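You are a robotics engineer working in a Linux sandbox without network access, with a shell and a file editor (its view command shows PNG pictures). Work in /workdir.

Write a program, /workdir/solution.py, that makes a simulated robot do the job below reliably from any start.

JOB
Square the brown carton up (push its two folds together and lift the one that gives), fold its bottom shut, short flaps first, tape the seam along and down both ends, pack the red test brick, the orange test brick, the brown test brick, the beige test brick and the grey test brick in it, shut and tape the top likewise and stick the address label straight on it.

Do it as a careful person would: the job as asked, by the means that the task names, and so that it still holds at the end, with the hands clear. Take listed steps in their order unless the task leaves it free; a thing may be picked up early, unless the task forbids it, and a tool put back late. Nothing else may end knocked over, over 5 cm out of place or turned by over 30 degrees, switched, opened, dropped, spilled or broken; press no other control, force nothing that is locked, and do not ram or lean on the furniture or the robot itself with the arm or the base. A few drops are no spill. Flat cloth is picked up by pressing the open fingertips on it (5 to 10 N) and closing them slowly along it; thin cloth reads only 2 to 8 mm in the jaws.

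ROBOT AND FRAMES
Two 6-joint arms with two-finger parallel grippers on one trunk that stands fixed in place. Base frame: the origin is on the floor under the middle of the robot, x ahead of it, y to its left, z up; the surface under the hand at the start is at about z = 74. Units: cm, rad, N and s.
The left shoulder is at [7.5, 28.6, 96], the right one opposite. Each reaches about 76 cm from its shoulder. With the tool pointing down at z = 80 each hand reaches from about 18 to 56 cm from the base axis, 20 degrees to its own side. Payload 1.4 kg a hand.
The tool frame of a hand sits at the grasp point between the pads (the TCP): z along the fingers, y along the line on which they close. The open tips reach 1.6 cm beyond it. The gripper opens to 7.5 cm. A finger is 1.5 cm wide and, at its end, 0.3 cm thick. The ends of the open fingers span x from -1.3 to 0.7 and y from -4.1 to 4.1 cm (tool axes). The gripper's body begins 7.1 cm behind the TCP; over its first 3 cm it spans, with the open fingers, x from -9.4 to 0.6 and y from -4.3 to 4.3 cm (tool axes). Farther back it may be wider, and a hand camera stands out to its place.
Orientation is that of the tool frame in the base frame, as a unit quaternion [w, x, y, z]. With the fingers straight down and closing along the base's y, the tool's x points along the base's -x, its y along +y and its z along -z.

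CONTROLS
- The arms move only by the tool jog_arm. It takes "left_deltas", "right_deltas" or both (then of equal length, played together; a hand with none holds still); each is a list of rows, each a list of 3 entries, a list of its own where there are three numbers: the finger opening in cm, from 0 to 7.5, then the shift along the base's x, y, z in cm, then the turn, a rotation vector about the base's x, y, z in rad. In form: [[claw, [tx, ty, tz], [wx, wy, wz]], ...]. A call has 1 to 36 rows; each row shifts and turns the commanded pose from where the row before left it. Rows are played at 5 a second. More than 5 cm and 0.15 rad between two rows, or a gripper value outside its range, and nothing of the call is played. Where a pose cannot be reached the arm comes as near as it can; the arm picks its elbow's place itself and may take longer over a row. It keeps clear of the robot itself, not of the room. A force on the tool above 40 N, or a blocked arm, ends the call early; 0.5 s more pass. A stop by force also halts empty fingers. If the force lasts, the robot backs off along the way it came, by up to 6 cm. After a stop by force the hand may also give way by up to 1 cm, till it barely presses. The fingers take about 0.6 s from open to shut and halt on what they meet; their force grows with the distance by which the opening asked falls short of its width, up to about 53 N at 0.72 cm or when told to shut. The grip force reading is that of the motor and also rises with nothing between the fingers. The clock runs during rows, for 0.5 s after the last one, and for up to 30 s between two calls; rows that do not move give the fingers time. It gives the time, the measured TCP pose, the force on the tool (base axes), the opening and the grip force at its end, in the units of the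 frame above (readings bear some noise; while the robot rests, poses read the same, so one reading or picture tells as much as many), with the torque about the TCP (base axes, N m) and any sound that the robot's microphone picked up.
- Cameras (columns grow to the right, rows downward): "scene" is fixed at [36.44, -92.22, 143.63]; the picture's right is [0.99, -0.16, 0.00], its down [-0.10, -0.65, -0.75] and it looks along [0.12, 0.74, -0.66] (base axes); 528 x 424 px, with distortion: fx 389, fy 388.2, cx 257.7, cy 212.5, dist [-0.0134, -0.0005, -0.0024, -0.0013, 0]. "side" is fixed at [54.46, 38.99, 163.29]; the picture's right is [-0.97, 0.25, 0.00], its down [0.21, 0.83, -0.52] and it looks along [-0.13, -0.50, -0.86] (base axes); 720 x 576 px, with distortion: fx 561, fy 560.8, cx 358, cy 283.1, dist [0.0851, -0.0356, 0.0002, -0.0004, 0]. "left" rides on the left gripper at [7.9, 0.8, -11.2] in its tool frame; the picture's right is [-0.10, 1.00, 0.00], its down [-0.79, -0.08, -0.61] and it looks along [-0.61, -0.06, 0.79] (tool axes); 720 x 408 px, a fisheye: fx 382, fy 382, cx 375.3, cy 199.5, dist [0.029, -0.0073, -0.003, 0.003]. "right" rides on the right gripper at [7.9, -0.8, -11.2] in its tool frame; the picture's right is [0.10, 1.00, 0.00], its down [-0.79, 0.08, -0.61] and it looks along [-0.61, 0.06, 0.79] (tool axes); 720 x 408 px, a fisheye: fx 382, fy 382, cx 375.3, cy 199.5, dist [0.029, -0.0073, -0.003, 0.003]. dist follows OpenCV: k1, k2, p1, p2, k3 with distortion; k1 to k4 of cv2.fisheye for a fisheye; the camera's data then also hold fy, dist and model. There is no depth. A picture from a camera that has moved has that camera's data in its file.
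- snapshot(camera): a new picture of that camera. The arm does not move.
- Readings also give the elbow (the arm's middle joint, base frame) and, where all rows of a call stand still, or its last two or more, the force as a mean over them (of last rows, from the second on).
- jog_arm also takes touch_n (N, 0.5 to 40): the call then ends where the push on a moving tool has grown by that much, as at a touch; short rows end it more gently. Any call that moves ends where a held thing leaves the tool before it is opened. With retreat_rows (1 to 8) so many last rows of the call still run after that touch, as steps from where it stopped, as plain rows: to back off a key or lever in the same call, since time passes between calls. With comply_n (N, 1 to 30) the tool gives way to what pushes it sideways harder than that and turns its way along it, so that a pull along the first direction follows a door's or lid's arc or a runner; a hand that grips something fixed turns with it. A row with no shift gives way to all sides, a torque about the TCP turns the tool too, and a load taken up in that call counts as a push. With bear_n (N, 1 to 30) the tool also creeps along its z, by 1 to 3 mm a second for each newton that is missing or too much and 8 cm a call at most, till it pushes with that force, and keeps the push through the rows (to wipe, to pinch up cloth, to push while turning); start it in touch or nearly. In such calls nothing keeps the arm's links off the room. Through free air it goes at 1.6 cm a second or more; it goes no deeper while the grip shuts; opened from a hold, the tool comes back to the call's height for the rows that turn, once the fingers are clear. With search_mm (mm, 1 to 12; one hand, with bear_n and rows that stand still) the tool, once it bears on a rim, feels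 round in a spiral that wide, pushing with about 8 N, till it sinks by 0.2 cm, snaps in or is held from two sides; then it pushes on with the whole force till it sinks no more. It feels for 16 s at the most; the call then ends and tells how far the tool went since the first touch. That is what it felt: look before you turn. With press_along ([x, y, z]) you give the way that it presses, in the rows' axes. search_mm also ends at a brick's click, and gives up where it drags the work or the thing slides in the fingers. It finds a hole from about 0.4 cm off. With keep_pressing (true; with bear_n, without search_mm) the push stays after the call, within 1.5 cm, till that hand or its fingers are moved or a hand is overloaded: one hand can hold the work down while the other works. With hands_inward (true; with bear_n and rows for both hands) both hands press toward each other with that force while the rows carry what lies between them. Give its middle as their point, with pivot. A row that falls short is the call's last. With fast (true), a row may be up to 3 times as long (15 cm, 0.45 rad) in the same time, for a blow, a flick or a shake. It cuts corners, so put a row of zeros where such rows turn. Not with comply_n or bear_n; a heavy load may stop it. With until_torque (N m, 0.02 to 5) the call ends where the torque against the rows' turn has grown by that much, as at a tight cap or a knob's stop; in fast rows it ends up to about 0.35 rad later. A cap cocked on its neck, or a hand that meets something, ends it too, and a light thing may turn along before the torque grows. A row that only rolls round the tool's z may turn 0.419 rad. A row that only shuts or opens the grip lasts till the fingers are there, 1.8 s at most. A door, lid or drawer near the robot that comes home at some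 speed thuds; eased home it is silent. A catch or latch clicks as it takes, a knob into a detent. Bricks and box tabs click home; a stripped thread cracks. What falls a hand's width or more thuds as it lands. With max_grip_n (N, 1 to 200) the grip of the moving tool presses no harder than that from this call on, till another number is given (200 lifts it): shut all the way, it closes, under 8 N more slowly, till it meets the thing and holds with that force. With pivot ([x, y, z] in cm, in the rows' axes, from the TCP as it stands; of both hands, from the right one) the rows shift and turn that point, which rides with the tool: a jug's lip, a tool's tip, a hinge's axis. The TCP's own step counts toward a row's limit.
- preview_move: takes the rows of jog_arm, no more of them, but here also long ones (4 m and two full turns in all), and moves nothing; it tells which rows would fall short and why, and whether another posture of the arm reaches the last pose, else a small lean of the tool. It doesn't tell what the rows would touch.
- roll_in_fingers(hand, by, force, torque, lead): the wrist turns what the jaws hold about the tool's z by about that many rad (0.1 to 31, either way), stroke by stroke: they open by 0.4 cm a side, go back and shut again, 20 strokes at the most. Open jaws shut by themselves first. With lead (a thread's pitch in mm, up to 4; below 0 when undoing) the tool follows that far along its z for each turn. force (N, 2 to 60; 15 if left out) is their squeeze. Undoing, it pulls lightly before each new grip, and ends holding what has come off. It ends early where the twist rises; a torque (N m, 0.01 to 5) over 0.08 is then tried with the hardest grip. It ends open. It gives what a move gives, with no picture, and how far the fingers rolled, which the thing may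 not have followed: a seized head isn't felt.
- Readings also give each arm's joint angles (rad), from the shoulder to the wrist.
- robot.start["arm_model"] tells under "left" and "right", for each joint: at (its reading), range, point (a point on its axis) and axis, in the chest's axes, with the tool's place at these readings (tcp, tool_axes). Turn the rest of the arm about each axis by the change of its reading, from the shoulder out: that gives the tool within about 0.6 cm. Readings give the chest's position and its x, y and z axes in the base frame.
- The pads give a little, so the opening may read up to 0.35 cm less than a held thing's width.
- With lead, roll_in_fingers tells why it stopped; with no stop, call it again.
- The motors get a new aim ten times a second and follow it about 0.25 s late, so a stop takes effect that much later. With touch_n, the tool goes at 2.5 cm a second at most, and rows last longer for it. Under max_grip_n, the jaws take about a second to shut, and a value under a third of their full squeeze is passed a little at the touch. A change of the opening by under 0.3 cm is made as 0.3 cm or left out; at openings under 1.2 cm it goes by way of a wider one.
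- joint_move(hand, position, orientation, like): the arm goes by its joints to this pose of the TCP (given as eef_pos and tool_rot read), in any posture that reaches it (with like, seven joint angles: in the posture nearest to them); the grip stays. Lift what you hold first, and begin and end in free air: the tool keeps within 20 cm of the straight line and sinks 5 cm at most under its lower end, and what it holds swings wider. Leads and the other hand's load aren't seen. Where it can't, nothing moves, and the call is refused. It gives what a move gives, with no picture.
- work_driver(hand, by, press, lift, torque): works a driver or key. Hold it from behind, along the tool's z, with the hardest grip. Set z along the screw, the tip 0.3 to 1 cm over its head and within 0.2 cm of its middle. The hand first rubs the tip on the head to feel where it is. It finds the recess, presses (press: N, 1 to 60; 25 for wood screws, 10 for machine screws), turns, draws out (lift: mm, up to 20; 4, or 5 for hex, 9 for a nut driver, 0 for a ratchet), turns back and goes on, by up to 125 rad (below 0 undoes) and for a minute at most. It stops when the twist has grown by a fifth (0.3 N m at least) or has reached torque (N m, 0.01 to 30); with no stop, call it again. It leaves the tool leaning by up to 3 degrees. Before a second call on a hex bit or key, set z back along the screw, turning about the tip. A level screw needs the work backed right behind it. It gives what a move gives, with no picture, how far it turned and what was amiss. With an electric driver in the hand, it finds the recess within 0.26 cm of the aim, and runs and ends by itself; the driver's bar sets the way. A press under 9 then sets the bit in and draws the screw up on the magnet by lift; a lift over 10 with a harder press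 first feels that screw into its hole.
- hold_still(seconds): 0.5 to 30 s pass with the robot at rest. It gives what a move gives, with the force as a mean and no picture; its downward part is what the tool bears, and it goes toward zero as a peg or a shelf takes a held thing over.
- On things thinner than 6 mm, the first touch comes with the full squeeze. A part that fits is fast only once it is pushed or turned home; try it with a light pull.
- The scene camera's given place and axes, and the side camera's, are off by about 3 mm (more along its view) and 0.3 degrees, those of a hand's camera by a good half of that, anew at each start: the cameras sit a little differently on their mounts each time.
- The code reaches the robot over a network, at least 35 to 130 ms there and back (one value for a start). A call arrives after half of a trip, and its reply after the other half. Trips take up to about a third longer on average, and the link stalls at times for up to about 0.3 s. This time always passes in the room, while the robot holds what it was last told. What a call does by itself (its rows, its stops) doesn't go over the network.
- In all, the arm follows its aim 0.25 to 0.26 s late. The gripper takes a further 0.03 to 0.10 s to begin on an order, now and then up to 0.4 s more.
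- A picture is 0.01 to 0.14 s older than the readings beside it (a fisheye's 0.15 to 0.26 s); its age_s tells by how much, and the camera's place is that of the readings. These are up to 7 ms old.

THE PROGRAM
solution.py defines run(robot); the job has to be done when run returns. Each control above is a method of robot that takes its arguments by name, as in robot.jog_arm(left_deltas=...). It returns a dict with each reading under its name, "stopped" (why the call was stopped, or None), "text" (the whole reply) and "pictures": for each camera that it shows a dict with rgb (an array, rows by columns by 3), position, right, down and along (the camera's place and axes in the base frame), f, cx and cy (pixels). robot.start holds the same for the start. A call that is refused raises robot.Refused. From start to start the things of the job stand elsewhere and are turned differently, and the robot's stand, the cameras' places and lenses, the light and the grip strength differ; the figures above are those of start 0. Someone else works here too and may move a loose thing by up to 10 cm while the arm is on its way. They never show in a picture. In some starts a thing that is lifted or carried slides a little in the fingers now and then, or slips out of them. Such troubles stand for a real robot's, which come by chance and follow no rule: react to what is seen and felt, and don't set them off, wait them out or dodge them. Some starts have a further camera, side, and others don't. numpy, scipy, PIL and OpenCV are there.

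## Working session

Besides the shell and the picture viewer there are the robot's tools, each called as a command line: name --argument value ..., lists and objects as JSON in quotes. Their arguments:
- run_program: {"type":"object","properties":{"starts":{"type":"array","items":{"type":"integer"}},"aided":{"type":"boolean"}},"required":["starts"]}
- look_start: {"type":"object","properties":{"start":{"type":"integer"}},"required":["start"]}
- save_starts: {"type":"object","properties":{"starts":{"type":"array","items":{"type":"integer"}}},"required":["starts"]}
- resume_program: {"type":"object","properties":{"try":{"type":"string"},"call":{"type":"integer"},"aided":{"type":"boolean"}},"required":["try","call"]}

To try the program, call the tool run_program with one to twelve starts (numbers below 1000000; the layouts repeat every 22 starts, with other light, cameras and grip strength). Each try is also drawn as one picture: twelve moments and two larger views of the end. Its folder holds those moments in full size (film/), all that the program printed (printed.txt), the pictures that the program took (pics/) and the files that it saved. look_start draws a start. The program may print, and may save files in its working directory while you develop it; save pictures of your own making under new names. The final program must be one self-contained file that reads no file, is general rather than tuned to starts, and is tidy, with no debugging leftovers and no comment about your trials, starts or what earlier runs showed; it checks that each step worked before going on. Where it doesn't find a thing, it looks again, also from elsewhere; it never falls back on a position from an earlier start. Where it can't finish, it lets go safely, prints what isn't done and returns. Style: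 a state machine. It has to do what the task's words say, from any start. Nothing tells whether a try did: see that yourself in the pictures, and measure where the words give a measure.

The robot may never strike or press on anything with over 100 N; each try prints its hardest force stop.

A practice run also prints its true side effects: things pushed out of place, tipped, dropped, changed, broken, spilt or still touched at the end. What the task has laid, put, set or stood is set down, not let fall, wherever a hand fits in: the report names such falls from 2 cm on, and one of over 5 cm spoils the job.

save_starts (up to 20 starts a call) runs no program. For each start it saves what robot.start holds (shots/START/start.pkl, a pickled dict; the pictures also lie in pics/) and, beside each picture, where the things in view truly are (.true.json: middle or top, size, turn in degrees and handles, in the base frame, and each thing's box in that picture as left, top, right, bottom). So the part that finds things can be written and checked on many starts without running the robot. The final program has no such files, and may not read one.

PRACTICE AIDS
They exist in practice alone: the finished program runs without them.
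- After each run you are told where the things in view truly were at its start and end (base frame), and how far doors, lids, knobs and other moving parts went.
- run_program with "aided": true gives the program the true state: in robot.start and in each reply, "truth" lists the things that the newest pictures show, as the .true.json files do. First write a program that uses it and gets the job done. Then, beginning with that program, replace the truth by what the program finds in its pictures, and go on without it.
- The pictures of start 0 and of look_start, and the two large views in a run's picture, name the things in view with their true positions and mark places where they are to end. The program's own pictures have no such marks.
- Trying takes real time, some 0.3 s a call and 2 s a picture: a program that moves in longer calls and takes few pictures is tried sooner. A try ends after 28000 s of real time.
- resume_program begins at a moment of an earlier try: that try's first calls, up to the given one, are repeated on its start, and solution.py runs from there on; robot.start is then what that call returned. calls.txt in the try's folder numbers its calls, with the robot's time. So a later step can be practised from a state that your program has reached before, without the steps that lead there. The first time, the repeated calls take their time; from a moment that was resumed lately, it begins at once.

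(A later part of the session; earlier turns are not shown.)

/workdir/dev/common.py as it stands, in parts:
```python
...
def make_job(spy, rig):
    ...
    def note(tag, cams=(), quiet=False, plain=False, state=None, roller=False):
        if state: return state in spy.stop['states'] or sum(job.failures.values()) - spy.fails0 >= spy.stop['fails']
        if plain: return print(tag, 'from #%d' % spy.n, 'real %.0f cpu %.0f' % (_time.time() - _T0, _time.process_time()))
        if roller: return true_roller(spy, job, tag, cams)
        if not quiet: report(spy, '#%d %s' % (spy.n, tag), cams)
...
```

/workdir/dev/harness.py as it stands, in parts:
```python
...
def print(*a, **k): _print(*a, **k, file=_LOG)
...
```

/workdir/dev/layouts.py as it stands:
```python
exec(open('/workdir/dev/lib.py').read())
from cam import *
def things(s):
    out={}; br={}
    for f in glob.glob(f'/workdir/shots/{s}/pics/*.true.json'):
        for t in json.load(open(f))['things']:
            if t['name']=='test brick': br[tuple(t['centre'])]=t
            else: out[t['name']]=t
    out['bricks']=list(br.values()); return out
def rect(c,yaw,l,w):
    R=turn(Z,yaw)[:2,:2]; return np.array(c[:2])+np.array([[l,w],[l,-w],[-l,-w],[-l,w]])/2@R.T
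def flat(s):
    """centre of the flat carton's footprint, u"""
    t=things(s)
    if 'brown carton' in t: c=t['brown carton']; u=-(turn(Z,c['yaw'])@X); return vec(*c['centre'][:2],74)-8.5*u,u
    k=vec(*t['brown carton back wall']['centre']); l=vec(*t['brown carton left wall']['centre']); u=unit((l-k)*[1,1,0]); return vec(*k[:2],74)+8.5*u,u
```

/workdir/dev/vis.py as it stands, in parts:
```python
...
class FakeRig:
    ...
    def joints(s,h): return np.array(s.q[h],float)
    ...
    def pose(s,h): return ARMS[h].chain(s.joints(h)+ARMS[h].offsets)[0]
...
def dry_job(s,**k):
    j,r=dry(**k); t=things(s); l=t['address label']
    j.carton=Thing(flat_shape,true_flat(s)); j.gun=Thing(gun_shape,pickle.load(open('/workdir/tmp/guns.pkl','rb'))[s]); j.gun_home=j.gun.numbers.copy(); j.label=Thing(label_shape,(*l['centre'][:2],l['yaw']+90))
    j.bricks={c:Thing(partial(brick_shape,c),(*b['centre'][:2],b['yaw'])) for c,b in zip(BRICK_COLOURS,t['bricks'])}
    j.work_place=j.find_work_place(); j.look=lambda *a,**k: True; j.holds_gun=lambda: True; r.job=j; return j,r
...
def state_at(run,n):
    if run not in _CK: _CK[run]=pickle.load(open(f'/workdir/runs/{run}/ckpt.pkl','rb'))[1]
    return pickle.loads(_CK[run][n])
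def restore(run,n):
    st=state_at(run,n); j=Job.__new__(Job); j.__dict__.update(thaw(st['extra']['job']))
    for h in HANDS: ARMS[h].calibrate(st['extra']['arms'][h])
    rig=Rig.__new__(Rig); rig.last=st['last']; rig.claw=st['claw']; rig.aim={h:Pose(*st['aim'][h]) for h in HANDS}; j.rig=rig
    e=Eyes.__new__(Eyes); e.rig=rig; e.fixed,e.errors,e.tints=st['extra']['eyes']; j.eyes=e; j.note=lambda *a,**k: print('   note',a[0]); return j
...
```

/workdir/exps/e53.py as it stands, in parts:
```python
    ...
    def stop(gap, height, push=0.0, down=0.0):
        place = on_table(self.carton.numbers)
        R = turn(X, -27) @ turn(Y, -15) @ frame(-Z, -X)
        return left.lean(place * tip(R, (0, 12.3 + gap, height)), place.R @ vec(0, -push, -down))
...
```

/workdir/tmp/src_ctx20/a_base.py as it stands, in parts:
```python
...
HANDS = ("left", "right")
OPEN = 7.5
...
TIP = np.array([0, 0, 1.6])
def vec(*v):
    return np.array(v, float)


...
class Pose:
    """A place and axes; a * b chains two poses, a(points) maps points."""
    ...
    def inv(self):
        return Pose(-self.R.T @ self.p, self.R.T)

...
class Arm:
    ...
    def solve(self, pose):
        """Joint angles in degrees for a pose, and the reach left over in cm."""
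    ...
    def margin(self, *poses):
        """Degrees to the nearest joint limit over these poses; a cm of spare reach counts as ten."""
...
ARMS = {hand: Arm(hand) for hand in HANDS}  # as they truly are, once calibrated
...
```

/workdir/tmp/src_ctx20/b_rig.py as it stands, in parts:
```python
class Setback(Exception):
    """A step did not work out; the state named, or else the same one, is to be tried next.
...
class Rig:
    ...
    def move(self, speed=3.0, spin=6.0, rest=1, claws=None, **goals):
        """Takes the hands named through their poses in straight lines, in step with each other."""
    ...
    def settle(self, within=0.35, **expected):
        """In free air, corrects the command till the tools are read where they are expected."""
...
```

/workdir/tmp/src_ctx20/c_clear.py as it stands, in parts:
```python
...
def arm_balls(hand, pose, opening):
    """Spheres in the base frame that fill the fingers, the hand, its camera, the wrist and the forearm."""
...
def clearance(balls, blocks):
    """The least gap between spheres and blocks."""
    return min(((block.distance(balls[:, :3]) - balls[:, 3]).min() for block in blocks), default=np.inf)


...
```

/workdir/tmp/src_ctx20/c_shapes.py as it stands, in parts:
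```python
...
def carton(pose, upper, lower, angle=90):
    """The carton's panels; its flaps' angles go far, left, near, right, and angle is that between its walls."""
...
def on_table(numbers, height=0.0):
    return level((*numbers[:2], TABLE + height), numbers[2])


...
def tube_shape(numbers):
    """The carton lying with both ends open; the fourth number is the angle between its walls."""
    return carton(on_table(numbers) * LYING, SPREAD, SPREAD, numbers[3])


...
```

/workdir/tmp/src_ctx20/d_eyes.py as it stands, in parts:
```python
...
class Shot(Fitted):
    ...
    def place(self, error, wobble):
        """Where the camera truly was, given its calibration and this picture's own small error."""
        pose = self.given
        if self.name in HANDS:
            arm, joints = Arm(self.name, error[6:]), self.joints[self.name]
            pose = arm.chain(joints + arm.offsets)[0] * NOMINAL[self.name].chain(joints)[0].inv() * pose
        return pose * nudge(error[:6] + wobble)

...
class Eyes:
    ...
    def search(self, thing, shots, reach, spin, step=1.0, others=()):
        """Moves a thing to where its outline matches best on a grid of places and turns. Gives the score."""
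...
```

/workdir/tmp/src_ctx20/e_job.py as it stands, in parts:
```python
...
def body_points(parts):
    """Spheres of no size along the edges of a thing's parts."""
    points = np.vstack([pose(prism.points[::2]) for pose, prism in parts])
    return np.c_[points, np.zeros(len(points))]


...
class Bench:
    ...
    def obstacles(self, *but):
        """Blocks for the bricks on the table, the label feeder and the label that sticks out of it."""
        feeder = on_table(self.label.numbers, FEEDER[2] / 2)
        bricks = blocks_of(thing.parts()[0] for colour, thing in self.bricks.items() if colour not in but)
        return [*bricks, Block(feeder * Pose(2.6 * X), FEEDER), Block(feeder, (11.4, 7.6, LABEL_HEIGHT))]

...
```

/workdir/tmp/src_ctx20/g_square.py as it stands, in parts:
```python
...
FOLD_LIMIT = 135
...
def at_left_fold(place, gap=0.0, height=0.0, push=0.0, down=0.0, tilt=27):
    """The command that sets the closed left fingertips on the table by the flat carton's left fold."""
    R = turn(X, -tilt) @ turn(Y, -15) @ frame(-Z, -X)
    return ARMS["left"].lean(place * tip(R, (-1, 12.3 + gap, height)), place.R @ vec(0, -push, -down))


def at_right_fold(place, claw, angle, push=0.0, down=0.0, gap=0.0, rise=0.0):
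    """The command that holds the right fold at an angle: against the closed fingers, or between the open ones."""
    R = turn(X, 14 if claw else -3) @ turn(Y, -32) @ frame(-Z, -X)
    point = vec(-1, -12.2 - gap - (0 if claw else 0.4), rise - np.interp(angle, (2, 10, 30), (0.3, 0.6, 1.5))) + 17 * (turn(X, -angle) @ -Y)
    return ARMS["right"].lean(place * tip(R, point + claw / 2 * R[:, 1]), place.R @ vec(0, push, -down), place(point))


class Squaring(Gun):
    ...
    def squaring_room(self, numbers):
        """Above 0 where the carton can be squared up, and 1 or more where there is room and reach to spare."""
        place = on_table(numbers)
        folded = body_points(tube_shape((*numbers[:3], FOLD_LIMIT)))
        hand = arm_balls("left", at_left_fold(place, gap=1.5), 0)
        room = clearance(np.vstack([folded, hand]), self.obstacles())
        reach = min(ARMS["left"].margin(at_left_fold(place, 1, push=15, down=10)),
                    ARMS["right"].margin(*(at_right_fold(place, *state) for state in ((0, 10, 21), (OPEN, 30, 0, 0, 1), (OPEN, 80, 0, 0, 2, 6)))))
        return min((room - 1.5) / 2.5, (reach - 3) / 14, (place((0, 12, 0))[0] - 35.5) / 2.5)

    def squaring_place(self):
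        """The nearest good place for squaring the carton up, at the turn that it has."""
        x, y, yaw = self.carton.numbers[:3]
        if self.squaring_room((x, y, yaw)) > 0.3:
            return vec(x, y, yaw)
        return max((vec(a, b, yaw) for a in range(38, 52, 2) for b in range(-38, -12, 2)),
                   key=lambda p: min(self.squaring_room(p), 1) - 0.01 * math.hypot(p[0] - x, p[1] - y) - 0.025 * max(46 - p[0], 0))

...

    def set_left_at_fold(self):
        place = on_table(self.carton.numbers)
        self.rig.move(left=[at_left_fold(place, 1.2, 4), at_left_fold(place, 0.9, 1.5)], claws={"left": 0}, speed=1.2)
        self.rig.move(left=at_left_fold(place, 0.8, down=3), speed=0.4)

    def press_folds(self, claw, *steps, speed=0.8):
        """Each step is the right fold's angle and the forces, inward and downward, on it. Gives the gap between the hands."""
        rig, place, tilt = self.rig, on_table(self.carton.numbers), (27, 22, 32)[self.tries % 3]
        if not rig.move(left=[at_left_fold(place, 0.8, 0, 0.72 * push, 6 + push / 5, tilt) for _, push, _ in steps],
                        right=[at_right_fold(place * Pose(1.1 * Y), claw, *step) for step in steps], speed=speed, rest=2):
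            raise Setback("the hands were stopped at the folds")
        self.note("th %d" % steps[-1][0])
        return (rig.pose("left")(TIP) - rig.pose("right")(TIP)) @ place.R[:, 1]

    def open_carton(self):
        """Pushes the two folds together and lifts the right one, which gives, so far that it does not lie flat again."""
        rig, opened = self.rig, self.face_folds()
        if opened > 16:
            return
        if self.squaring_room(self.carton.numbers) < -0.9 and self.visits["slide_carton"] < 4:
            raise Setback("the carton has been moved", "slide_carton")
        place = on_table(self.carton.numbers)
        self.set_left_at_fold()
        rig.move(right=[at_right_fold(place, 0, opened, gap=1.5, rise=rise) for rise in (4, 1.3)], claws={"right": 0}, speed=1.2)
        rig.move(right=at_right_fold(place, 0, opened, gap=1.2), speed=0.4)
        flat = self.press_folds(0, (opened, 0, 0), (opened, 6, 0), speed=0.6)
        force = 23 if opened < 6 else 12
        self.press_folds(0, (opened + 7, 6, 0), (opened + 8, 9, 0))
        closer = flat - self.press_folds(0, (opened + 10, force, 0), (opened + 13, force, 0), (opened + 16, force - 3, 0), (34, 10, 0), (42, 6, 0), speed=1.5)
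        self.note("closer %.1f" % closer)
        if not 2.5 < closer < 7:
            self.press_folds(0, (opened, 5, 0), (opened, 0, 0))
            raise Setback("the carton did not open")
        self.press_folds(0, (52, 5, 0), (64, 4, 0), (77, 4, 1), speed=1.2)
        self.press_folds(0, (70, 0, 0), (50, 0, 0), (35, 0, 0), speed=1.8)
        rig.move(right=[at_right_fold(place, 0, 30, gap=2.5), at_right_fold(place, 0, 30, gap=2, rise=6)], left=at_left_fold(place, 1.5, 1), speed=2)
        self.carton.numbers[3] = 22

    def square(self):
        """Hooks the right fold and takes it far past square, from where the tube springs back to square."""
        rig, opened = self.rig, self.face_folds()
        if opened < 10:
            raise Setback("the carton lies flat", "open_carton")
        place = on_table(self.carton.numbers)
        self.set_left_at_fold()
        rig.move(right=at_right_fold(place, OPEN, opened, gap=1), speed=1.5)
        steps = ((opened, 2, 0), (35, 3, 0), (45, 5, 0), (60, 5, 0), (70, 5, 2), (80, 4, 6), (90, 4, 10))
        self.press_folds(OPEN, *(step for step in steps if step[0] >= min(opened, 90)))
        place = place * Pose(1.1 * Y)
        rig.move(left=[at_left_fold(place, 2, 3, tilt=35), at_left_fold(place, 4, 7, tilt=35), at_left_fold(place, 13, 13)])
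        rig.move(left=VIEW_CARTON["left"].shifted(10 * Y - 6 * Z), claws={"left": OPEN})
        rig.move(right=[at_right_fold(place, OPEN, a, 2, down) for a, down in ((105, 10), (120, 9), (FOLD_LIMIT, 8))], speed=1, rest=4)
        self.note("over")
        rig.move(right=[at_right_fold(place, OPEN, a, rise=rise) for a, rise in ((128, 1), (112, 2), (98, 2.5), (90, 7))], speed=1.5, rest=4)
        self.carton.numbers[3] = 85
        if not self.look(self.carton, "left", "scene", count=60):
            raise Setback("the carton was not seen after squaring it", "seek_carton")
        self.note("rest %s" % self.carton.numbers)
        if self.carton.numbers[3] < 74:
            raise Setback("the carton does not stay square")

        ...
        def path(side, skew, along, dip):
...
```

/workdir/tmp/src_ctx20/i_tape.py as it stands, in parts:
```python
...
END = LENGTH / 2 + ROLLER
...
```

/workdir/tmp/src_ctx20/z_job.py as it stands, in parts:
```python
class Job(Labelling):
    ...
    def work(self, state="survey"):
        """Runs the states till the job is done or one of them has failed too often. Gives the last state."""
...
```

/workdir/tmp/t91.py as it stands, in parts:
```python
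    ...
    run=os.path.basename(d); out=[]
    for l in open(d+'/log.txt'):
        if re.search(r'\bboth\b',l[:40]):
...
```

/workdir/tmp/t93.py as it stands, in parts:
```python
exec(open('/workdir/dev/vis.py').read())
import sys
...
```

```bash
cd /workdir && cat > tmp/t94.py <<'EOF'
exec(open('/workdir/dev/vis.py').read())
import re,os
for d in sorted(glob.glob('/workdir/runs/07[0-8]_*')+glob.glob('/workdir/runs/08[0-2]_*')):
    run=os.path.basename(d)
    if not os.path.exists(d+'/ckpt.pkl'): continue
    txt=open(d+'/log.txt').read()
    for m in re.finditer(r'== (open_carton|square) t\d+ from #(\d+)(.*?)(?=\n== |\Z)',txt,re.S):
        t=re.search(r'TRUE #(\d+) th (\d+)(.*)',m[3])
        if not t: continue
        n=int(t[1]); bad='BAD' if m[1]+':' in m[3] else 'ok '
        try:
            out=''
            for k in ((n-1,n,n+1) if m[1]=='open_carton' else (n-2,n-1,n)):
                j=restore(run,k); place=on_table(j.carton.numbers)
                out+=' | '+' '.join('%5.1f %4.1f'%tuple(place.inv()(j.rig.pose(h)(TIP))[1:]) for h in HANDS)
            print(run[:3],run[9:],m[1][:4],bad,np.round(j.carton.numbers).astype(int),'el%3d'%restore(run,n-1).rig.joints('right')[2],out,(re.search(r'tilt \d',t[3]) or [''])[0])
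        except Exception as e: print(run,repr(e)[:60])
EOF
python3 tmp/t94.py | sort -k3,3 -s; grep -n "def ease" -A22 src/c_clear.py
```

```text
072 181 open ok  [ 38 -36  -2   3] el 92  |  13.4  1.0 -31.3  0.4 |  13.3  1.0 -28.3  0.2 |  13.2  1.1 -27.7  2.1 tilt 0
072 189 open ok  [ 50 -26   1   2] el 98  |  13.3  0.4 -30.5  0.3 |  13.2  0.5 -28.0  0.3 |  13.1  0.4 -27.6  2.3 tilt 0
072 190 open ok  [ 48 -19  15   2] el 81  |  14.0  0.4 -30.7  0.7 |  13.8  0.5 -27.3  0.3 |  13.7  0.5 -27.0  2.1 tilt 0
072 197 open ok  [ 46 -13  17   2] el 90  |  13.3  0.5 -31.0  0.5 |  13.2  0.5 -28.1  0.3 |  13.1  0.6 -27.7  2.2 tilt 0
073 203 open ok  [ 42 -35   3   3] el 81  |  12.9  1.1 -31.0  0.6 |  12.8  1.0 -28.5  0.3 |  12.8  1.0 -28.3  2.5 tilt 0
073 209 open ok  [ 49 -17  10   2] el 96  |  13.4  0.2 -31.1  0.3 |  13.2  0.3 -28.3  0.2 |  13.2  0.3 -28.0  2.0 tilt 0
073 212 open ok  [ 49 -20  13   2] el 81  |  13.6  0.2 -30.5  0.9 |  13.5  0.2 -27.8  0.5 |  13.4  0.2 -27.5  2.7 tilt 0
073 216 open ok  [ 46 -22  -1   2] el113  |  13.3  0.5 -30.8  0.6 |  13.1  0.4 -28.2  0.5 |  13.1  0.5 -28.0  2.5 tilt 0
074 225 open ok  [ 39 -37  -4   3] el 97  |  13.1  0.9 -31.3  0.6 |  13.0  0.9 -28.4  0.4 |  12.9  0.9 -28.1  2.2 tilt 0
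074 231 open ok  [ 48 -18  10   2] el 94  |  13.3  0.4 -30.9  0.2 |  13.2  0.4 -28.4  0.2 |  13.1  0.4 -27.9  1.5 tilt 0
074 234 open ok  [ 47 -22  13   2] el 83  |  13.5  0.0 -30.7  0.5 |  13.3  0.0 -27.9  0.1 |  13.3  0.1 -27.7  2.3 tilt 0
074 238 open ok  [ 46 -21  -3   2] el113  |  13.6  0.2 -30.2  0.9 |  13.4  0.2 -28.0  0.9 |  13.4  0.3 -27.7  2.8 tilt 0
075 247 open ok  [ 42 -35  -1   2] el 93  |  13.3  0.8 -30.5  0.5 |  13.1  0.8 -28.0  0.2 |  13.1  0.8 -27.8  2.2 tilt 0
075 248 open ok  [ 44 -29 -10   2] el116  |  13.3  0.7 -30.7  0.4 |  13.3  0.8 -27.8  0.2 |  13.4  0.7 -27.5  2.2 tilt 0
075 253 open ok  [ 48 -17   9   2] el 94  |  13.3  0.3 -30.8  0.4 |  13.1  0.3 -28.4  0.4 |  13.1  0.3 -28.1  1.9 tilt 0
075 256 open ok  [ 48 -19  15   2] el 80  |  13.2  0.3 -30.8  0.6 |  13.1  0.4 -28.0  0.3 |  13.0  0.4 -27.8  2.3 tilt 0
077 264 open ok  [ 43 -31  29   3] el 44  |  13.0  1.3 -30.9  0.2 |  12.9  1.3 -28.3  0.1 |  12.8  1.5 -28.1  2.1 tilt 0
077 265 open ok  [ 49 -17   0   2] el110  |  13.3  0.1 -30.7  0.4 |  13.1  0.1 -27.8  0.4 |  13.1  0.1 -27.7  2.3 tilt 0
077 272 open BAD [ 48 -19   0   2] el113  |  13.8  0.2 -30.6  1.0 |  13.7  0.2 -27.7  0.8 |  13.6  0.2 -27.5  2.7 tilt 0
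077 272 open ok  [ 48 -18  -1   2] el114  |  13.2  0.2 -30.9  0.4 |  13.1  0.2 -28.3  0.5 |  12.9  0.2 -28.1  2.3 tilt 0
077 280 open BAD [ 42 -32  15   2] el 61  |  13.2  0.7 -30.9  0.6 |  13.1  0.8 -27.8  0.4 |  13.1  0.8 -27.7  2.5 tilt 1
077 280 open BAD [ 43 -32  17   3] el 49  |  13.3  0.8 -30.8  1.3 |  13.2  0.7 -27.5  0.7 |  13.2  0.8 -27.3  2.6 tilt 0
077 280 open ok  [ 44 -33  16   3] el 47  |  13.4  0.7 -30.9  0.9 |  13.2  0.8 -27.8  0.4 |  13.2  0.8 -27.5  2.3 tilt 0
077 280 open BAD [ 43 -31  16   5] el 57  |  13.6  0.7 -30.6  1.7 |  13.5  0.8 -25.3  1.0 |  13.0  1.3 -22.8  2.0 tilt 2
077 280 open ok  [ 43 -32  20   3] el 35  |  13.1  0.7 -31.1  1.0 |  13.0  0.8 -28.0  0.2 |  13.0  0.8 -27.8  1.6 tilt 0
080 266 open BAD [ 45 -27   8   2] el 88  |  13.7  0.2 -30.8  0.7 |  13.5  0.2 -27.3  0.4 |  13.5  0.2 -27.1  2.3 tilt 1
080 266 open ok  [ 46 -28   7   2] el 87  |  13.1  0.3 -31.2  0.3 |  12.9  0.2 -28.0  0.2 |  12.9  0.3 -27.7  2.1 tilt 0
080 276 open BAD [ 43 -29   3   2] el 97  |  13.5  0.7 -30.8  0.4 |  13.4  0.7 -27.7  0.1 |  13.3  0.7 -27.5  2.1 tilt 0
080 276 open ok  [ 44 -29   1   2] el 99  |  13.2  0.8 -30.9  0.4 |  13.1  0.7 -28.0  0.2 |  13.0  0.7 -27.8  2.4 tilt 0
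080 279 open ok  [ 45 -25   7   2] el 97  |  13.5  0.2 -30.9  0.7 |  13.4  0.1 -28.2  0.2 |  13.3  0.2 -27.9  2.4 tilt 0
080 284 open ok  [ 46 -13  23   2] el 80  |  13.4  0.7 -30.6  0.4 |  13.3  0.7 -27.8  0.2 |  13.3  0.7 -27.6  2.1 tilt 0
081 267 open ok  [ 49 -26   5   2] el 89  |  13.3  0.5 -30.6  0.6 |  13.0  0.7 -27.9  0.2 |  13.0  0.6 -27.6  2.3 tilt 0
081 271 open ok  [ 50 -20   9   2] el 94  |  13.3  0.3 -31.3  0.5 |  13.1  0.3 -28.5  0.1 |  13.1  0.3 -28.1  1.9 tilt 0
081 273 open ok  [ 47 -21   6   2] el 97  |  13.2  0.5 -30.7  0.2 |  13.0  0.6 -28.4  0.1 |  13.0  0.6 -28.2  2.1 tilt 0
081 274 open ok  [ 51 -21   1   2] el 94  |  13.2  0.4 -30.9  0.4 |  13.1  0.4 -28.1  0.3 |  12.9  0.5 -27.8  2.3 tilt 0
082 281 open ok  [ 48 -20  19   2] el 67  |  13.3  0.4 -30.8  0.7 |  13.3  0.3 -28.1  0.2 |  13.1  0.4 -27.8  2.2 tilt 0
082 283 open ok  [ 46 -29  -5   2] el108  |  13.2  0.6 -31.1  0.4 |  13.1  0.5 -28.3  0.3 |  13.0  0.5 -27.9  2.2 tilt 0
082 287 open ok  [ 50 -16  -1   2] el110  |  13.1  0.9 -30.8  0.4 |  12.9  0.9 -27.5  0.4 |  12.8  1.0 -27.2  1.8 tilt 0
082 302 open BAD [ 44 -34  14   2] el 45  |  13.4  0.8 -29.4  1.0 |  13.3  0.9 -27.4  1.0 |  13.3  0.9 -23.1  1.1 tilt 2
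082 302 open BAD [ 43 -30  21   2] el 57  |  13.5  0.9 -30.3  1.3 |  13.2  1.0 -26.3  1.0 |  13.2  1.1 -22.9  1.2 tilt 2
082 302 open ok  [ 42 -29  27   4] el 47  |  13.8  0.9 -31.1  1.6 |  13.7  0.9 -27.7  1.2 |  13.6  0.9 -27.6  3.2 tilt 0
082 302 open BAD [ 43 -28  26   6] el 46  |  13.5  0.8 -30.5  1.1 |  13.4  0.9 -25.8  1.0 |  13.3  1.0 -20.8  1.4 tilt 2
082 302 open BAD [ 44 -36  30   4] el 28  |  13.3  1.0 -31.4  1.6 |  13.3  1.1 -26.0  1.2 |  13.2  1.2 -21.3  1.8 tilt 2
082 302 open BAD [ 45 -40  33   3] el 18  |  13.4  1.1 -31.9  1.4 |  13.2  1.2 -30.4  3.8 |  13.3  1.4 -29.2  1.2 tilt 2
072 181 squa BAD [ 39 -37  -2  27] el 84  |  12.9  1.6 -24.0 14.3 |  12.9  1.6 -24.9  7.1 |  12.2  1.5  -3.7 13.8 tilt 0
072 181 squa ok  [ 39 -37  -2  10] el 95  |  13.5  0.9 -26.6  3.4 |  13.3  0.8 -18.4 12.5 |  13.4  0.8  -7.5 16.6 tilt 0
072 189 squa ok  [ 51 -26   0  20] el 98  |  13.4  0.4 -25.7  5.7 |  13.2  0.3 -16.8 14.0 |  13.2  0.3  -6.7 16.7 tilt 0
072 190 squa ok  [ 48 -19  14  19] el 88  |  13.3  0.4 -25.5  5.6 |  13.2  0.4 -16.6 14.0 |  13.2  0.4  -6.7 16.6 tilt 0
072 197 squa ok  [ 46 -13  17  20] el 95  |  13.4  0.5 -25.6  5.7 |  13.3  0.6 -16.6 14.0 |  13.5  0.4  -6.8 16.7 tilt 0
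073 203 squa ok  [ 43 -34   3  20] el 89  |  13.3  1.0 -25.8  6.0 |  13.1  1.0 -17.1 14.0 |  13.2  1.0  -7.1 16.6 tilt 0
073 209 squa ok  [ 49 -18  11  19] el 95  |  13.6  0.2 -25.9  5.8 |  13.5  0.2 -16.6 14.1 |  13.6  0.2  -7.1 16.7 tilt 0
073 212 squa ok  [ 49 -20  13  19] el 86  |  13.4  0.2 -25.7  5.8 |  13.4  0.1 -16.6 14.2 |  13.4  0.1  -6.9 16.7 tilt 0
073 216 squa ok  [ 47 -22  -2  20] el111  |  13.2  0.5 -25.8  5.8 |  13.1  0.5 -16.7 14.1 |  13.1  0.5  -6.8 16.5 tilt 0
074 225 squa ok  [ 39 -37  -4  19] el101  |  13.1  0.9 -25.8  5.2 |  12.9  0.9 -17.6 13.6 |  13.0  0.9  -6.8 16.7 tilt 0
074 231 squa ok  [ 48 -17   9  20] el 97  |  13.7  0.3 -25.9  6.6 |  13.6  0.3 -16.9 14.2 |  13.6  0.3  -7.1 16.8 tilt 0
074 234 squa ok  [ 47 -21  12  20] el 89  |  13.4 -0.0 -25.5  5.9 |  13.4 -0.1 -16.4 14.0 |  13.4 -0.1  -6.9 16.5 tilt 0
074 238 squa ok  [ 47 -21  -3  20] el110  |  13.6  0.3 -25.6  5.6 |  13.3  0.3 -16.7 13.8 |  13.5  0.1  -6.4 16.3 tilt 0
075 247 squa ok  [ 43 -35  -1  19] el 98  |  13.3  0.8 -25.7  5.6 |  13.1  0.7 -17.0 13.8 |  13.1  0.7  -6.7 16.6 tilt 0
075 248 squa ok  [ 44 -27 -11  20] el120  |  13.3  0.6 -25.7  5.8 |  13.2  0.7 -16.5 14.0 |  13.3  0.7  -6.4 16.4 tilt 0
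075 253 squa ok  [ 48 -17  10  20] el 96  |  13.6  0.3 -25.6  6.4 |  13.5  0.3 -16.5 14.3 |  13.5  0.2  -7.1 16.9 tilt 0
075 256 squa ok  [ 49 -19  15  20] el 86  |  13.7  0.4 -25.6  5.9 |  13.7  0.2 -16.3 14.0 |  13.7  0.2  -6.6 16.7 tilt 0
077 264 squa ok  [ 43 -31  29  20] el 56  |  13.3  1.3 -26.1  6.8 |  13.2  1.3 -16.9 13.7 |  13.2  1.3  -7.1 16.6 tilt 0
077 265 squa ok  [ 49 -15  -1  20] el108  |  13.4  0.2 -25.6  5.8 |  13.2  0.2 -16.4 14.1 |  13.3  0.1  -6.5 16.6 tilt 0
077 272 squa ok  [ 49 -17  -1  20] el112  |  13.3  0.2 -25.7  5.8 |  13.1  0.2 -16.8 14.0 |  13.2  0.2  -6.7 16.3 tilt 0
077 280 squa BAD [ 44 -31  16  21] el 66  |  13.6  0.7 -25.0  5.3 |  13.5  0.7 -14.5 12.6 |  13.6  0.6  -3.2 13.7 tilt 0
077 280 squa ok  [ 44 -33  21  17] el 48  |  13.2  0.7 -24.8  2.9 |  13.2  0.9 -22.7 14.8 |  13.2  0.8  -5.9 16.6 tilt 1
080 266 squa ok  [ 46 -28   5  18] el 93  |  13.5  0.3 -26.0  5.4 |  13.4  0.2 -16.6 13.6 |  13.4  0.1  -6.6 16.5 tilt 0
080 276 squa ok  [ 44 -29   1  20] el102  |  13.0  0.6 -25.6  5.6 |  12.9  0.7 -16.9 14.0 |  13.0  0.6  -6.3 16.3 tilt 1
080 279 squa ok  [ 46 -25   6  19] el 99  |  13.4  0.0 -25.8  5.6 |  13.2  0.1 -16.8 14.0 |  13.2  0.1  -6.2 16.1 tilt 1
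080 284 squa ok  [ 46 -13  23  19] el 84  |  13.3  0.7 -25.8  5.6 |  13.2  0.7 -16.8 13.9 |  13.3  0.7  -6.8 16.7 tilt 0
081 267 squa ok  [ 49 -26   5  19] el 92  |  13.4  0.6 -25.5  5.7 |  13.3  0.6 -16.2 14.1 |  13.4  0.5  -6.4 16.5 tilt 0
081 271 squa ok  [ 50 -19   9  20] el 97  |  13.5  0.2 -25.9  5.8 |  13.4  0.3 -16.5 14.1 |  13.4  0.2  -6.7 16.4 tilt 0
081 273 squa ok  [ 47 -22   5  20] el 97  |  13.5  0.6 -25.7  5.7 |  13.4  0.5 -16.6 14.0 |  13.4  0.5  -6.9 16.6 tilt 0
081 274 squa ok  [ 51 -22   0  19] el 95  |  13.3  0.5 -25.5  5.4 |  13.1  0.4 -16.5 14.0 |  13.1  0.4  -6.8 16.7 tilt 0
082 281 squa ok  [ 48 -19  19  20] el 77  |  13.5  0.2 -25.6  5.8 |  13.4  0.2 -16.4 14.1 |  13.5  0.2  -6.5 16.6 tilt 0
082 283 squa ok  [ 46 -29  -5  19] el108  |  13.1  0.5 -25.9  5.3 |  13.0  0.5 -16.8 14.1 |  13.0  0.4  -6.0 15.9 tilt 1
082 287 squa ok  [ 51 -16  -3  19] el108  |  13.3  0.9 -25.7  5.6 |  13.2  0.9 -16.2 13.8 |  13.3  0.9  -6.3 16.6 tilt 1
082 302 squa BAD [ 43 -29  27  19] el 58  |  12.4  1.6 -25.3  5.8 |  11.3  1.7 -14.7 13.0 |  11.4  1.5  -3.5 14.2 tilt 0
59:def ease(hand, *poses):
60-    """The least margin, in degrees, to the arm's limits; a cm of room to the robot's own body counts as five."""
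61-    worst = ARMS[hand].margin(*poses)
62-    for pose in poses:
63-        balls = arm_balls(hand, pose, 3)
64-        worst = min(worst, 5 * min(apart(balls[:-13], balls[-7:]), clearance(balls[:-7], [PLATE]) - 1))
65-    return worst
```

```bash
cd /workdir && cat > tmp/t95.py <<'EOF'
exec(open('/workdir/dev/vis.py').read())
def parts(j,n):
    place=on_table(n); folded=body_points(tube_shape((*n[:3],FOLD_LIMIT))); hand=arm_balls('left',at_left_fold(place,gap=1.5),0)
    room=clearance(np.vstack([folded,hand]),j.obstacles())
    el=[ARMS['right'].solve(at_right_fold(place,*s))[0][2] for s in ((OPEN,8,0,0,1,7),(0,2,0,0,1.2),(OPEN,20,0,0,1))]
    return 'room %.1f elbows %s left %.0f x %.1f merit %.2f'%(room,np.round(el),ARMS['left'].margin(at_left_fold(place,1,push=15,down=10)),place((0,12,0))[0],j.squaring_room(n))
for s in range(22):
    j,r=dry_job(s); p=j.squaring_place(); print(s,np.round(j.carton.numbers),'->',np.round(p),parts(j,p))
j,r=dry_job(16)
for x in (38,40,42,44):
    for y in (-26,-28,-30,-32,-34): print(x,y,parts(j,vec(x,y,13.3)))
EOF
python3 tmp/t95.py
```

```text
0 [ 47. -28.  29.] -> [ 42. -30.  29.] room 2.2 elbows [14. 50. 24.] left 27 x 36.2 merit 0.27
1 [52. -6.  0.] -> [ 46. -16.   0.] room 4.1 elbows [111. 120. 116.] left 66 x 46.0 merit 1.06
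2 [ 40. -18.   3.] -> [ 46. -28.   3.] room 4.9 elbows [82. 94. 88.] left 51 x 45.4 merit 1.38
3 [ 51. -19.   5.] -> [ 50. -28.   5.] room 4.5 elbows [64. 79. 72.] left 28 x 49.0 merit 1.20
4 [ 47. -12.   0.] -> [ 46. -20.   0.] room 5.1 elbows [105. 114. 110.] left 62 x 46.0 merit 1.42
5 [ 52. -26.   0.] -> [ 40. -36.   0.] room 4.2 elbows [77. 92. 84.] left 25 x 40.0 merit 1.10
6 [ 52. -23.  -2.] -> [ 46. -30.  -2.] room 4.9 elbows [86. 98. 92.] left 25 x 46.4 merit 1.36
7 [ 50. -11.   6.] -> [ 48. -20.   6.] room 4.3 elbows [89. 99. 94.] left 62 x 46.7 merit 1.11
8 [ 47. -12.   0.] -> [ 46. -20.   0.] room 4.5 elbows [105. 114. 110.] left 62 x 46.0 merit 1.20
9 [ 50. -13.  -2.] -> [ 48. -22.  -2.] room 4.0 elbows [100. 109. 105.] left 54 x 48.4 merit 1.01
10 [ 52. -12.   0.] -> [ 50. -22.   0.] room 4.0 elbows [ 91. 101.  96.] left 50 x 50.0 merit 0.99
11 [ 47. -17.  10.] -> [ 47. -17.  10.] room 2.3 elbows [88. 99. 94.] left 65 x 45.3 merit 0.34
12 [ 39. -24.   2.] -> [ 46. -32.   2.] room 4.8 elbows [72. 86. 79.] left 21 x 45.6 merit 1.31
13 [ 51. -16.  -2.] -> [ 50. -26.  -2.] room 4.2 elbows [86. 97. 91.] left 21 x 50.4 merit 1.10
14 [ 48. -13.  14.] -> [ 48. -20.  14.] room 4.2 elbows [72. 85. 78.] left 58 x 45.1 merit 1.07
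15 [ 37. -17.   5.] -> [ 46. -26.   5.] room 5.0 elbows [83. 95. 89.] left 57 x 45.0 merit 1.41
16 [ 45. -23.  13.] -> [ 46. -34.  13.] room 4.6 elbows [14. 56. 40.] left 26 x 43.3 merit 1.21
17 [ 48. -14.  19.] -> [ 48. -20.  19.] room 4.7 elbows [59. 75. 67.] left 52 x 44.1 merit 1.26
18 [ 47. -14.  -4.] -> [ 46. -22.  -4.] room 4.2 elbows [108. 117. 113.] left 56 x 46.8 merit 1.09
19 [ 52. -23.  -5.] -> [ 46. -30.  -5.] room 4.2 elbows [ 92. 103.  97.] left 16 x 47.0 merit 0.96
20 [39. -8. 22.] -> [ 46. -14.  22.] room 4.1 elbows [73. 86. 80.] left 52 x 41.5 merit 1.06
21 [44. -9. 16.] -> [ 46. -14.  16.] room 4.8 elbows [86. 97. 92.] left 59 x 42.7 merit 1.31
38 -26 room 2.8 elbows [ 89. 102.  95.] left 46 x 35.2 merit -0.10
38 -28 room 3.5 elbows [83. 98. 90.] left 45 x 35.2 merit -0.10
38 -30 room 4.5 elbows [77. 93. 84.] left 43 x 35.2 merit -0.10
38 -32 room 5.8 elbows [71. 87. 78.] left 42 x 35.2 merit -0.10
38 -34 room 7.1 elbows [63. 81. 71.] left 41 x 35.2 merit -0.10
40 -26 room 0.9 elbows [84. 97. 90.] left 48 x 37.2 merit -0.22
40 -28 room 2.2 elbows [78. 93. 85.] left 46 x 37.2 merit 0.28
40 -30 room 3.4 elbows [72. 88. 79.] left 45 x 37.2 merit 0.70
40 -32 room 4.8 elbows [65. 82. 73.] left 44 x 37.2 merit 0.70
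40 -34 room 6.3 elbows [56. 76. 65.] left 43 x 37.2 merit 0.70
42 -26 room 0.4 elbows [78. 92. 85.] left 49 x 39.2 merit -0.45
42 -28 room 1.5 elbows [72. 88. 79.] left 48 x 39.2 merit 0.00
42 -30 room 2.8 elbows [66. 82. 73.] left 47 x 39.2 merit 0.53
42 -32 room 4.3 elbows [58. 77. 67.] left 46 x 39.2 merit 1.13
42 -34 room 5.7 elbows [48. 70. 59.] left 45 x 39.2 merit 1.49
44 -26 room -0.1 elbows [72. 87. 79.] left 51 x 41.2 merit -0.62
44 -28 room 0.8 elbows [66. 82. 73.] left 50 x 41.2 merit -0.26
44 -30 room 2.3 elbows [58. 76. 67.] left 48 x 41.2 merit 0.33
44 -32 room 3.8 elbows [49. 70. 59.] left 47 x 41.2 merit 0.91
44 -34 room 5.1 elbows [36. 63. 50.] left 38 x 41.2 merit 1.42
```

```bash
cd /workdir && python3 - <<'EOF'
p='src/g_square.py'; s=open(p).read()
def rep(a,b):
    global s
    assert s.count(a)==1,(s.count(a),a); s=s.replace(a,b)
rep('''        return min((room - 1.5) / 2.5, (reach - 3) / 14, (place((0, 12, 0))[0] - 35.5) / 2.5)
''','''        spare = ARMS["right"].solve(at_right_fold(place, OPEN, 8, gap=1, rise=7))[1]
        return min((room - 1.5) / 2.5, (reach - 3) / 14, (spare - 0.3) / 3.5, (place((0, 12, 0))[0] - 35.5) / 2.5)
''')
rep('''    def set_left_at_fold(self):
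        place = on_table(self.carton.numbers)
        self.rig.move(left=[at_left_fold(place, 1.2, 4), at_left_fold(place, 0.9, 1.5)], claws={"left": 0}, speed=1.2)
        self.rig.move(left=at_left_fold(place, 0.8, down=3), speed=0.4)
''','''    def set_left_at_fold(self):
        """Sets the left fingertips on the table, farther out if they seem to stand on the carton, and takes the carton
        to be where it will be pushed against them."""
        rig, place = self.rig, on_table(self.carton.numbers)
        for gap in (0.85, 1.6):
            rig.move(left=[at_left_fold(place, gap + 0.4, 4), at_left_fold(place, gap + 0.1, 2.2)], claws={"left": 0}, speed=1.2, rest=2)
            rig.settle(left=at_left_fold(place, gap + 0.1, 2.2))
            rig.move(left=at_left_fold(place, gap, down=3), speed=0.4, rest=2)
            _, out, height = place.inv()(rig.pose("left")(TIP))
            self.note("left set %.1f %.1f" % (out, height))
            if height < 1.4:
                break
        self.carton.numbers[:2] += (out - 13.3) * place.R[:2, 1]
''')
rep('''        rig.move(right=[at_right_fold(place, 0, opened, gap=1.5, rise=rise) for rise in (4, 1.3)], claws={"right": 0}, speed=1.2)
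        rig.move(right=at_right_fold(place, 0, opened, gap=1.2), speed=0.4)
        flat = self.press_folds(0, (opened, 0, 0), (opened, 6, 0), speed=0.6)
        force = 23 if opened < 6 else 12
        self.press_folds(0, (opened + 7, 6, 0), (opened + 8, 9, 0))
        closer''','''        opened, force = (2, 23) if opened < 7 else (opened, 12)
        rig.move(right=[at_right_fold(place, 0, opened, gap=1.5, rise=rise) for rise in (4, 1.8)], claws={"right": 0}, speed=1.2, rest=3)
        rig.settle(right=at_right_fold(place, 0, opened, gap=1.5, rise=1.8))
        down = 2 if opened < 7 else 0
        rig.move(right=at_right_fold(place, 0, opened, down=1.5 * down, gap=1.3), speed=0.4, rest=2)
        flat = self.press_folds(0, (opened, 1, down), (opened, 6, down), speed=0.6)
        if flat - self.press_folds(0, (opened + 7, 6, 0), (opened + 8, 9, 0)) > 2.2:
            raise Setback("the fingertips slid over the carton")
        closer''')
rep('''        self.set_left_at_fold()
        rig.move(right=at_right_fold(place, OPEN, opened, gap=1), speed=1.5)
''','''        self.set_left_at_fold()
        rig.move(right=at_right_fold(place, OPEN, opened, gap=1.3, rise=2), speed=1.5, rest=2)
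        rig.settle(0.6, right=at_right_fold(place, OPEN, opened, gap=1.3, rise=2))
        rig.move(right=at_right_fold(place, OPEN, opened, gap=1), speed=1)
''')
rep('''        place = place * Pose(1.1 * Y)
        rig.move(left=[at_left_fold(place, 2, 3''','''        place = on_table(self.carton.numbers) * Pose(1.1 * Y)
        rig.move(left=[at_left_fold(place, 2, 3''')
open(p,'w').write(s)
EOF
python3 tmp/t95.py | head -22 | awk 'NR==1||NR==4||NR==6||NR==13||NR==17||NR==18'; sed -n '/def open_carton/,/def square/p' src/g_square.py; cat dev/common.py | sed -n '/def make_job/,$p'; ls exps | tail -3; grep -l "states=(" exps/e7*.py | tail -3
```

```text
0 [ 47. -28.  29.] -> [ 42. -28.  29.] room 1.0 elbows [14. 58. 41.] left 28 x 36.2 merit -0.20
3 [ 51. -19.   5.] -> [ 50. -28.   5.] room 4.5 elbows [64. 79. 72.] left 28 x 49.0 merit 1.20
5 [ 52. -26.   0.] -> [ 40. -36.   0.] room 4.2 elbows [77. 92. 84.] left 25 x 40.0 merit 1.10
12 [ 39. -24.   2.] -> [ 46. -32.   2.] room 4.8 elbows [72. 86. 79.] left 21 x 45.6 merit 1.31
16 [ 45. -23.  13.] -> [ 42. -32.  13.] room 4.3 elbows [58. 77. 67.] left 46 x 39.3 merit 1.02
17 [ 48. -14.  19.] -> [ 48. -20.  19.] room 4.7 elbows [59. 75. 67.] left 52 x 44.1 merit 1.04
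    def open_carton(self):
        """Pushes the two folds together and lifts the right one, which gives, so far that it does not lie flat again."""
        rig, opened = self.rig, self.face_folds()
        if opened > 16:
            return
        if self.squaring_room(self.carton.numbers) < -0.9 and self.visits["slide_carton"] < 4:
            raise Setback("the carton has been moved", "slide_carton")
        place = on_table(self.carton.numbers)
        self.set_left_at_fold()
        opened, force = (2, 23) if opened < 7 else (opened, 12)
        rig.move(right=[at_right_fold(place, 0, opened, gap=1.5, rise=rise) for rise in (4, 1.8)], claws={"right": 0}, speed=1.2, rest=3)
        rig.settle(right=at_right_fold(place, 0, opened, gap=1.5, rise=1.8))
        down = 2 if opened < 7 else 0
        rig.move(right=at_right_fold(place, 0, opened, down=1.5 * down, gap=1.3), speed=0.4, rest=2)
        flat = self.press_folds(0, (opened, 1, down), (opened, 6, down), speed=0.6)
        if flat - self.press_folds(0, (opened + 7, 6, 0), (opened + 8, 9, 0)) > 2.2:
            raise Setback("the fingertips slid over the carton")
        closer = flat - self.press_folds(0, (opened + 10, force, 0), (opened + 13, force, 0), (opened + 16, force - 3, 0), (34, 10, 0), (42, 6, 0), speed=1.5)
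        self.note("closer %.1f" % closer)
        if not 2.5 < closer < 7:
            self.press_folds(0, (opened, 5, 0), (opened, 0, 0))
            raise Setback("the carton did not open")
        self.press_folds(0, (52, 5, 0), (64, 4, 0), (77, 4, 1), speed=1.2)
        self.press_folds(0, (70, 0, 0), (50, 0, 0), (35, 0, 0), speed=1.8)
        rig.move(right=[at_right_fold(place, 0, 30, gap=2.5), at_right_fold(place, 0, 30, gap=2, rise=6)], left=at_left_fold(place, 1.5, 1), speed=2)
        self.carton.numbers[3] = 22

    def square(self):
def make_job(spy, rig):
    spy.verbose = False
    if not hasattr(rig, 'heard'): rig.heard = Counter()
    job = Job.__new__(Job); job.robot, job.rig = spy, rig; job.eyes = eyes = Eyes.__new__(Eyes); eyes.robot, eyes.rig = spy, rig
    if 'job' in spy.extra:
        job.__dict__.update(packed={}, holding=False, seams=0); job.__dict__.update(thaw(spy.extra['job'])); job.__dict__.setdefault('work_place', job.label and job.find_work_place()); eyes.fixed, eyes.errors, eyes.tints = spy.extra['eyes']
        for h in HANDS: ARMS[h].calibrate(spy.extra['arms'][h])
    else:
        Job.__init__(job, spy); job.rig = job.eyes.rig = rig; eyes = job.eyes; eyes.fixed = ['scene']; eyes.errors.pop('side', None); spy.extra['arms'] = {h: np.zeros(9) for h in HANDS}
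    cal = rig.calibrate
    def calibrate(h, e): spy.extra['arms'][h] = np.array(e); cal(h, e); print('   cal', h, np.round(e, 1))
    rig.calibrate = calibrate
    def snap(): spy.extra['job'] = freeze({k: v for k, v in job.__dict__.items() if k not in ('robot', 'rig', 'eyes', 'note', 'look')}); spy.extra['eyes'] = (eyes.fixed, eyes.errors, eyes.tints)
    spy.snap = snap
    job_stop = spy.stop = {'states': (), 'fails': 4}
    def note(tag, cams=(), quiet=False, plain=False, state=None, roller=False):
        if state: return state in spy.stop['states'] or sum(job.failures.values()) - spy.fails0 >= spy.stop['fails']
        if plain: return print(tag, 'from #%d' % spy.n, 'real %.0f cpu %.0f' % (_time.time() - _T0, _time.process_time()))
        if roller: return true_roller(spy, job, tag, cams)
        if not quiet: report(spy, '#%d %s' % (spy.n, tag), cams)
    job.note = note; spy.fails0 = sum(job.failures.values())
    develop = eyes.develop
    def dev(name, pic):
        shot = develop(name, pic); shot.n = spy.n; return shot
    eyes.develop = dev
    refind = eyes.refind
    def ref(thing, shots, *a, **k):
        b = thing.numbers.copy(); ok = refind(thing, shots, *a, **k)
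        print('   look', [(s.n, s.name) for s in shots], getattr(thing.shape, 'args', None) or thing.shape.__name__, ok, '%d/%d' % (thing.matched, thing.seen), thing.numbers.round(1), 'moved', (thing.numbers - b).round(1)[:3]); return ok
    eyes.refind = ref
    return job


def steps(spy, job, *names):
    for n in names:
        for job.tries in range(3):
            print('== %s from #%d t%.0f' % (n, spy.n, job.rig.last['time']))
            try:
                getattr(job, n)(); break
            except Setback as e:
                print('   SETBACK', e, e.state)
                if e.state or job.tries == 2: return False
    print('== done #%d' % spy.n); return True


def show(spy, name):
    for t in T(spy, name): print('   ', {k: v for k, v in t.items() if k not in ('box',)})


def true_box(spy, job):
    t = T(spy, 'brown carton')
    if not t: return job.box
    t = t[0]; out = unit(vec(*(job.box.p[:2] - t['centre'][:2]), 0)); yaw = t['yaw'] + 90
    if turn(Z, yaw)[:, 0] @ out < 0: yaw += 180
    own = yaw + wrap(yaw_of(job.box) - yaw + 90, 180) * 0 + (0 if abs(wrap(yaw - yaw_of(job.box))) < 90 else 180)
    return level(vec(*t['centre'][:2], job.box.p[2]) + 8.675 * turn(Z, yaw)[:, 0], own)


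def true_roller(spy, job, tag, cams):
    F = job.box.R.T @ job.rig.force('right'); n = spy.n
    for c in cams: spy.snapshot(camera=c)
    G = job.rig.pose('right') * job.gun_grip.inv(); g = T(spy, 'red tape gun'); txt = ''
    box = true_box(spy, job); d = job.box.inv() * box
    if g and 'handles' in g[0]:
        c, h = vec(*g[0]['centre']), vec(*g[0]['handles'][0]); a, b = unit(G.R @ (vec(-13.97, 4.87, 0) - vec(-23.4, 3.3, 0))), unit(c - h)
        R = from_rotvec(np.cross(a, b)) @ G.R; t = box.inv() * Pose(c - R @ vec(-13.97, 4.87, 0), R)
        txt = 'true %s h %.0f axis %s' % (t.p.round(1), math.degrees(math.atan2(-t.R[2, 0], -t.R[1, 0])), t.R[1:, 2].round(2))
    print('   #%d' % n, tag, txt, 'F', F.round(), 'box', d.p[:2].round(1), '%.0f' % yaw_of(d), 'left', box.inv()(job.rig.pose('left')(TIP)).round(1))
e80.py
e81.py
e9.py
exps/e75.py
exps/e76.py
exps/e79.py
```

```bash
cd /workdir && sed -i 's|(spare - 0.3) / 3.5|(spare + 1) / 4.5|' src/g_square.py && python3 tmp/t95.py | head -22 | awk 'NR==1||NR==17' && dev/x <<'EOF'
def experiment(spy, rig):
    job = make_job(spy, rig); spy.stop.update(states=('stage_gun',), fails=3)
    state = job.work(); print('== END', state, '#%d' % spy.n)
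EOF
```

```text
0 [ 47. -28.  29.] -> [ 42. -30.  29.] room 2.2 elbows [14. 50. 24.] left 27 x 36.2 merit -0.09
16 [ 45. -23.  13.] -> [ 42. -32.  13.] room 4.3 elbows [58. 77. 67.] left 46 x 39.3 merit 1.08
built e82
```

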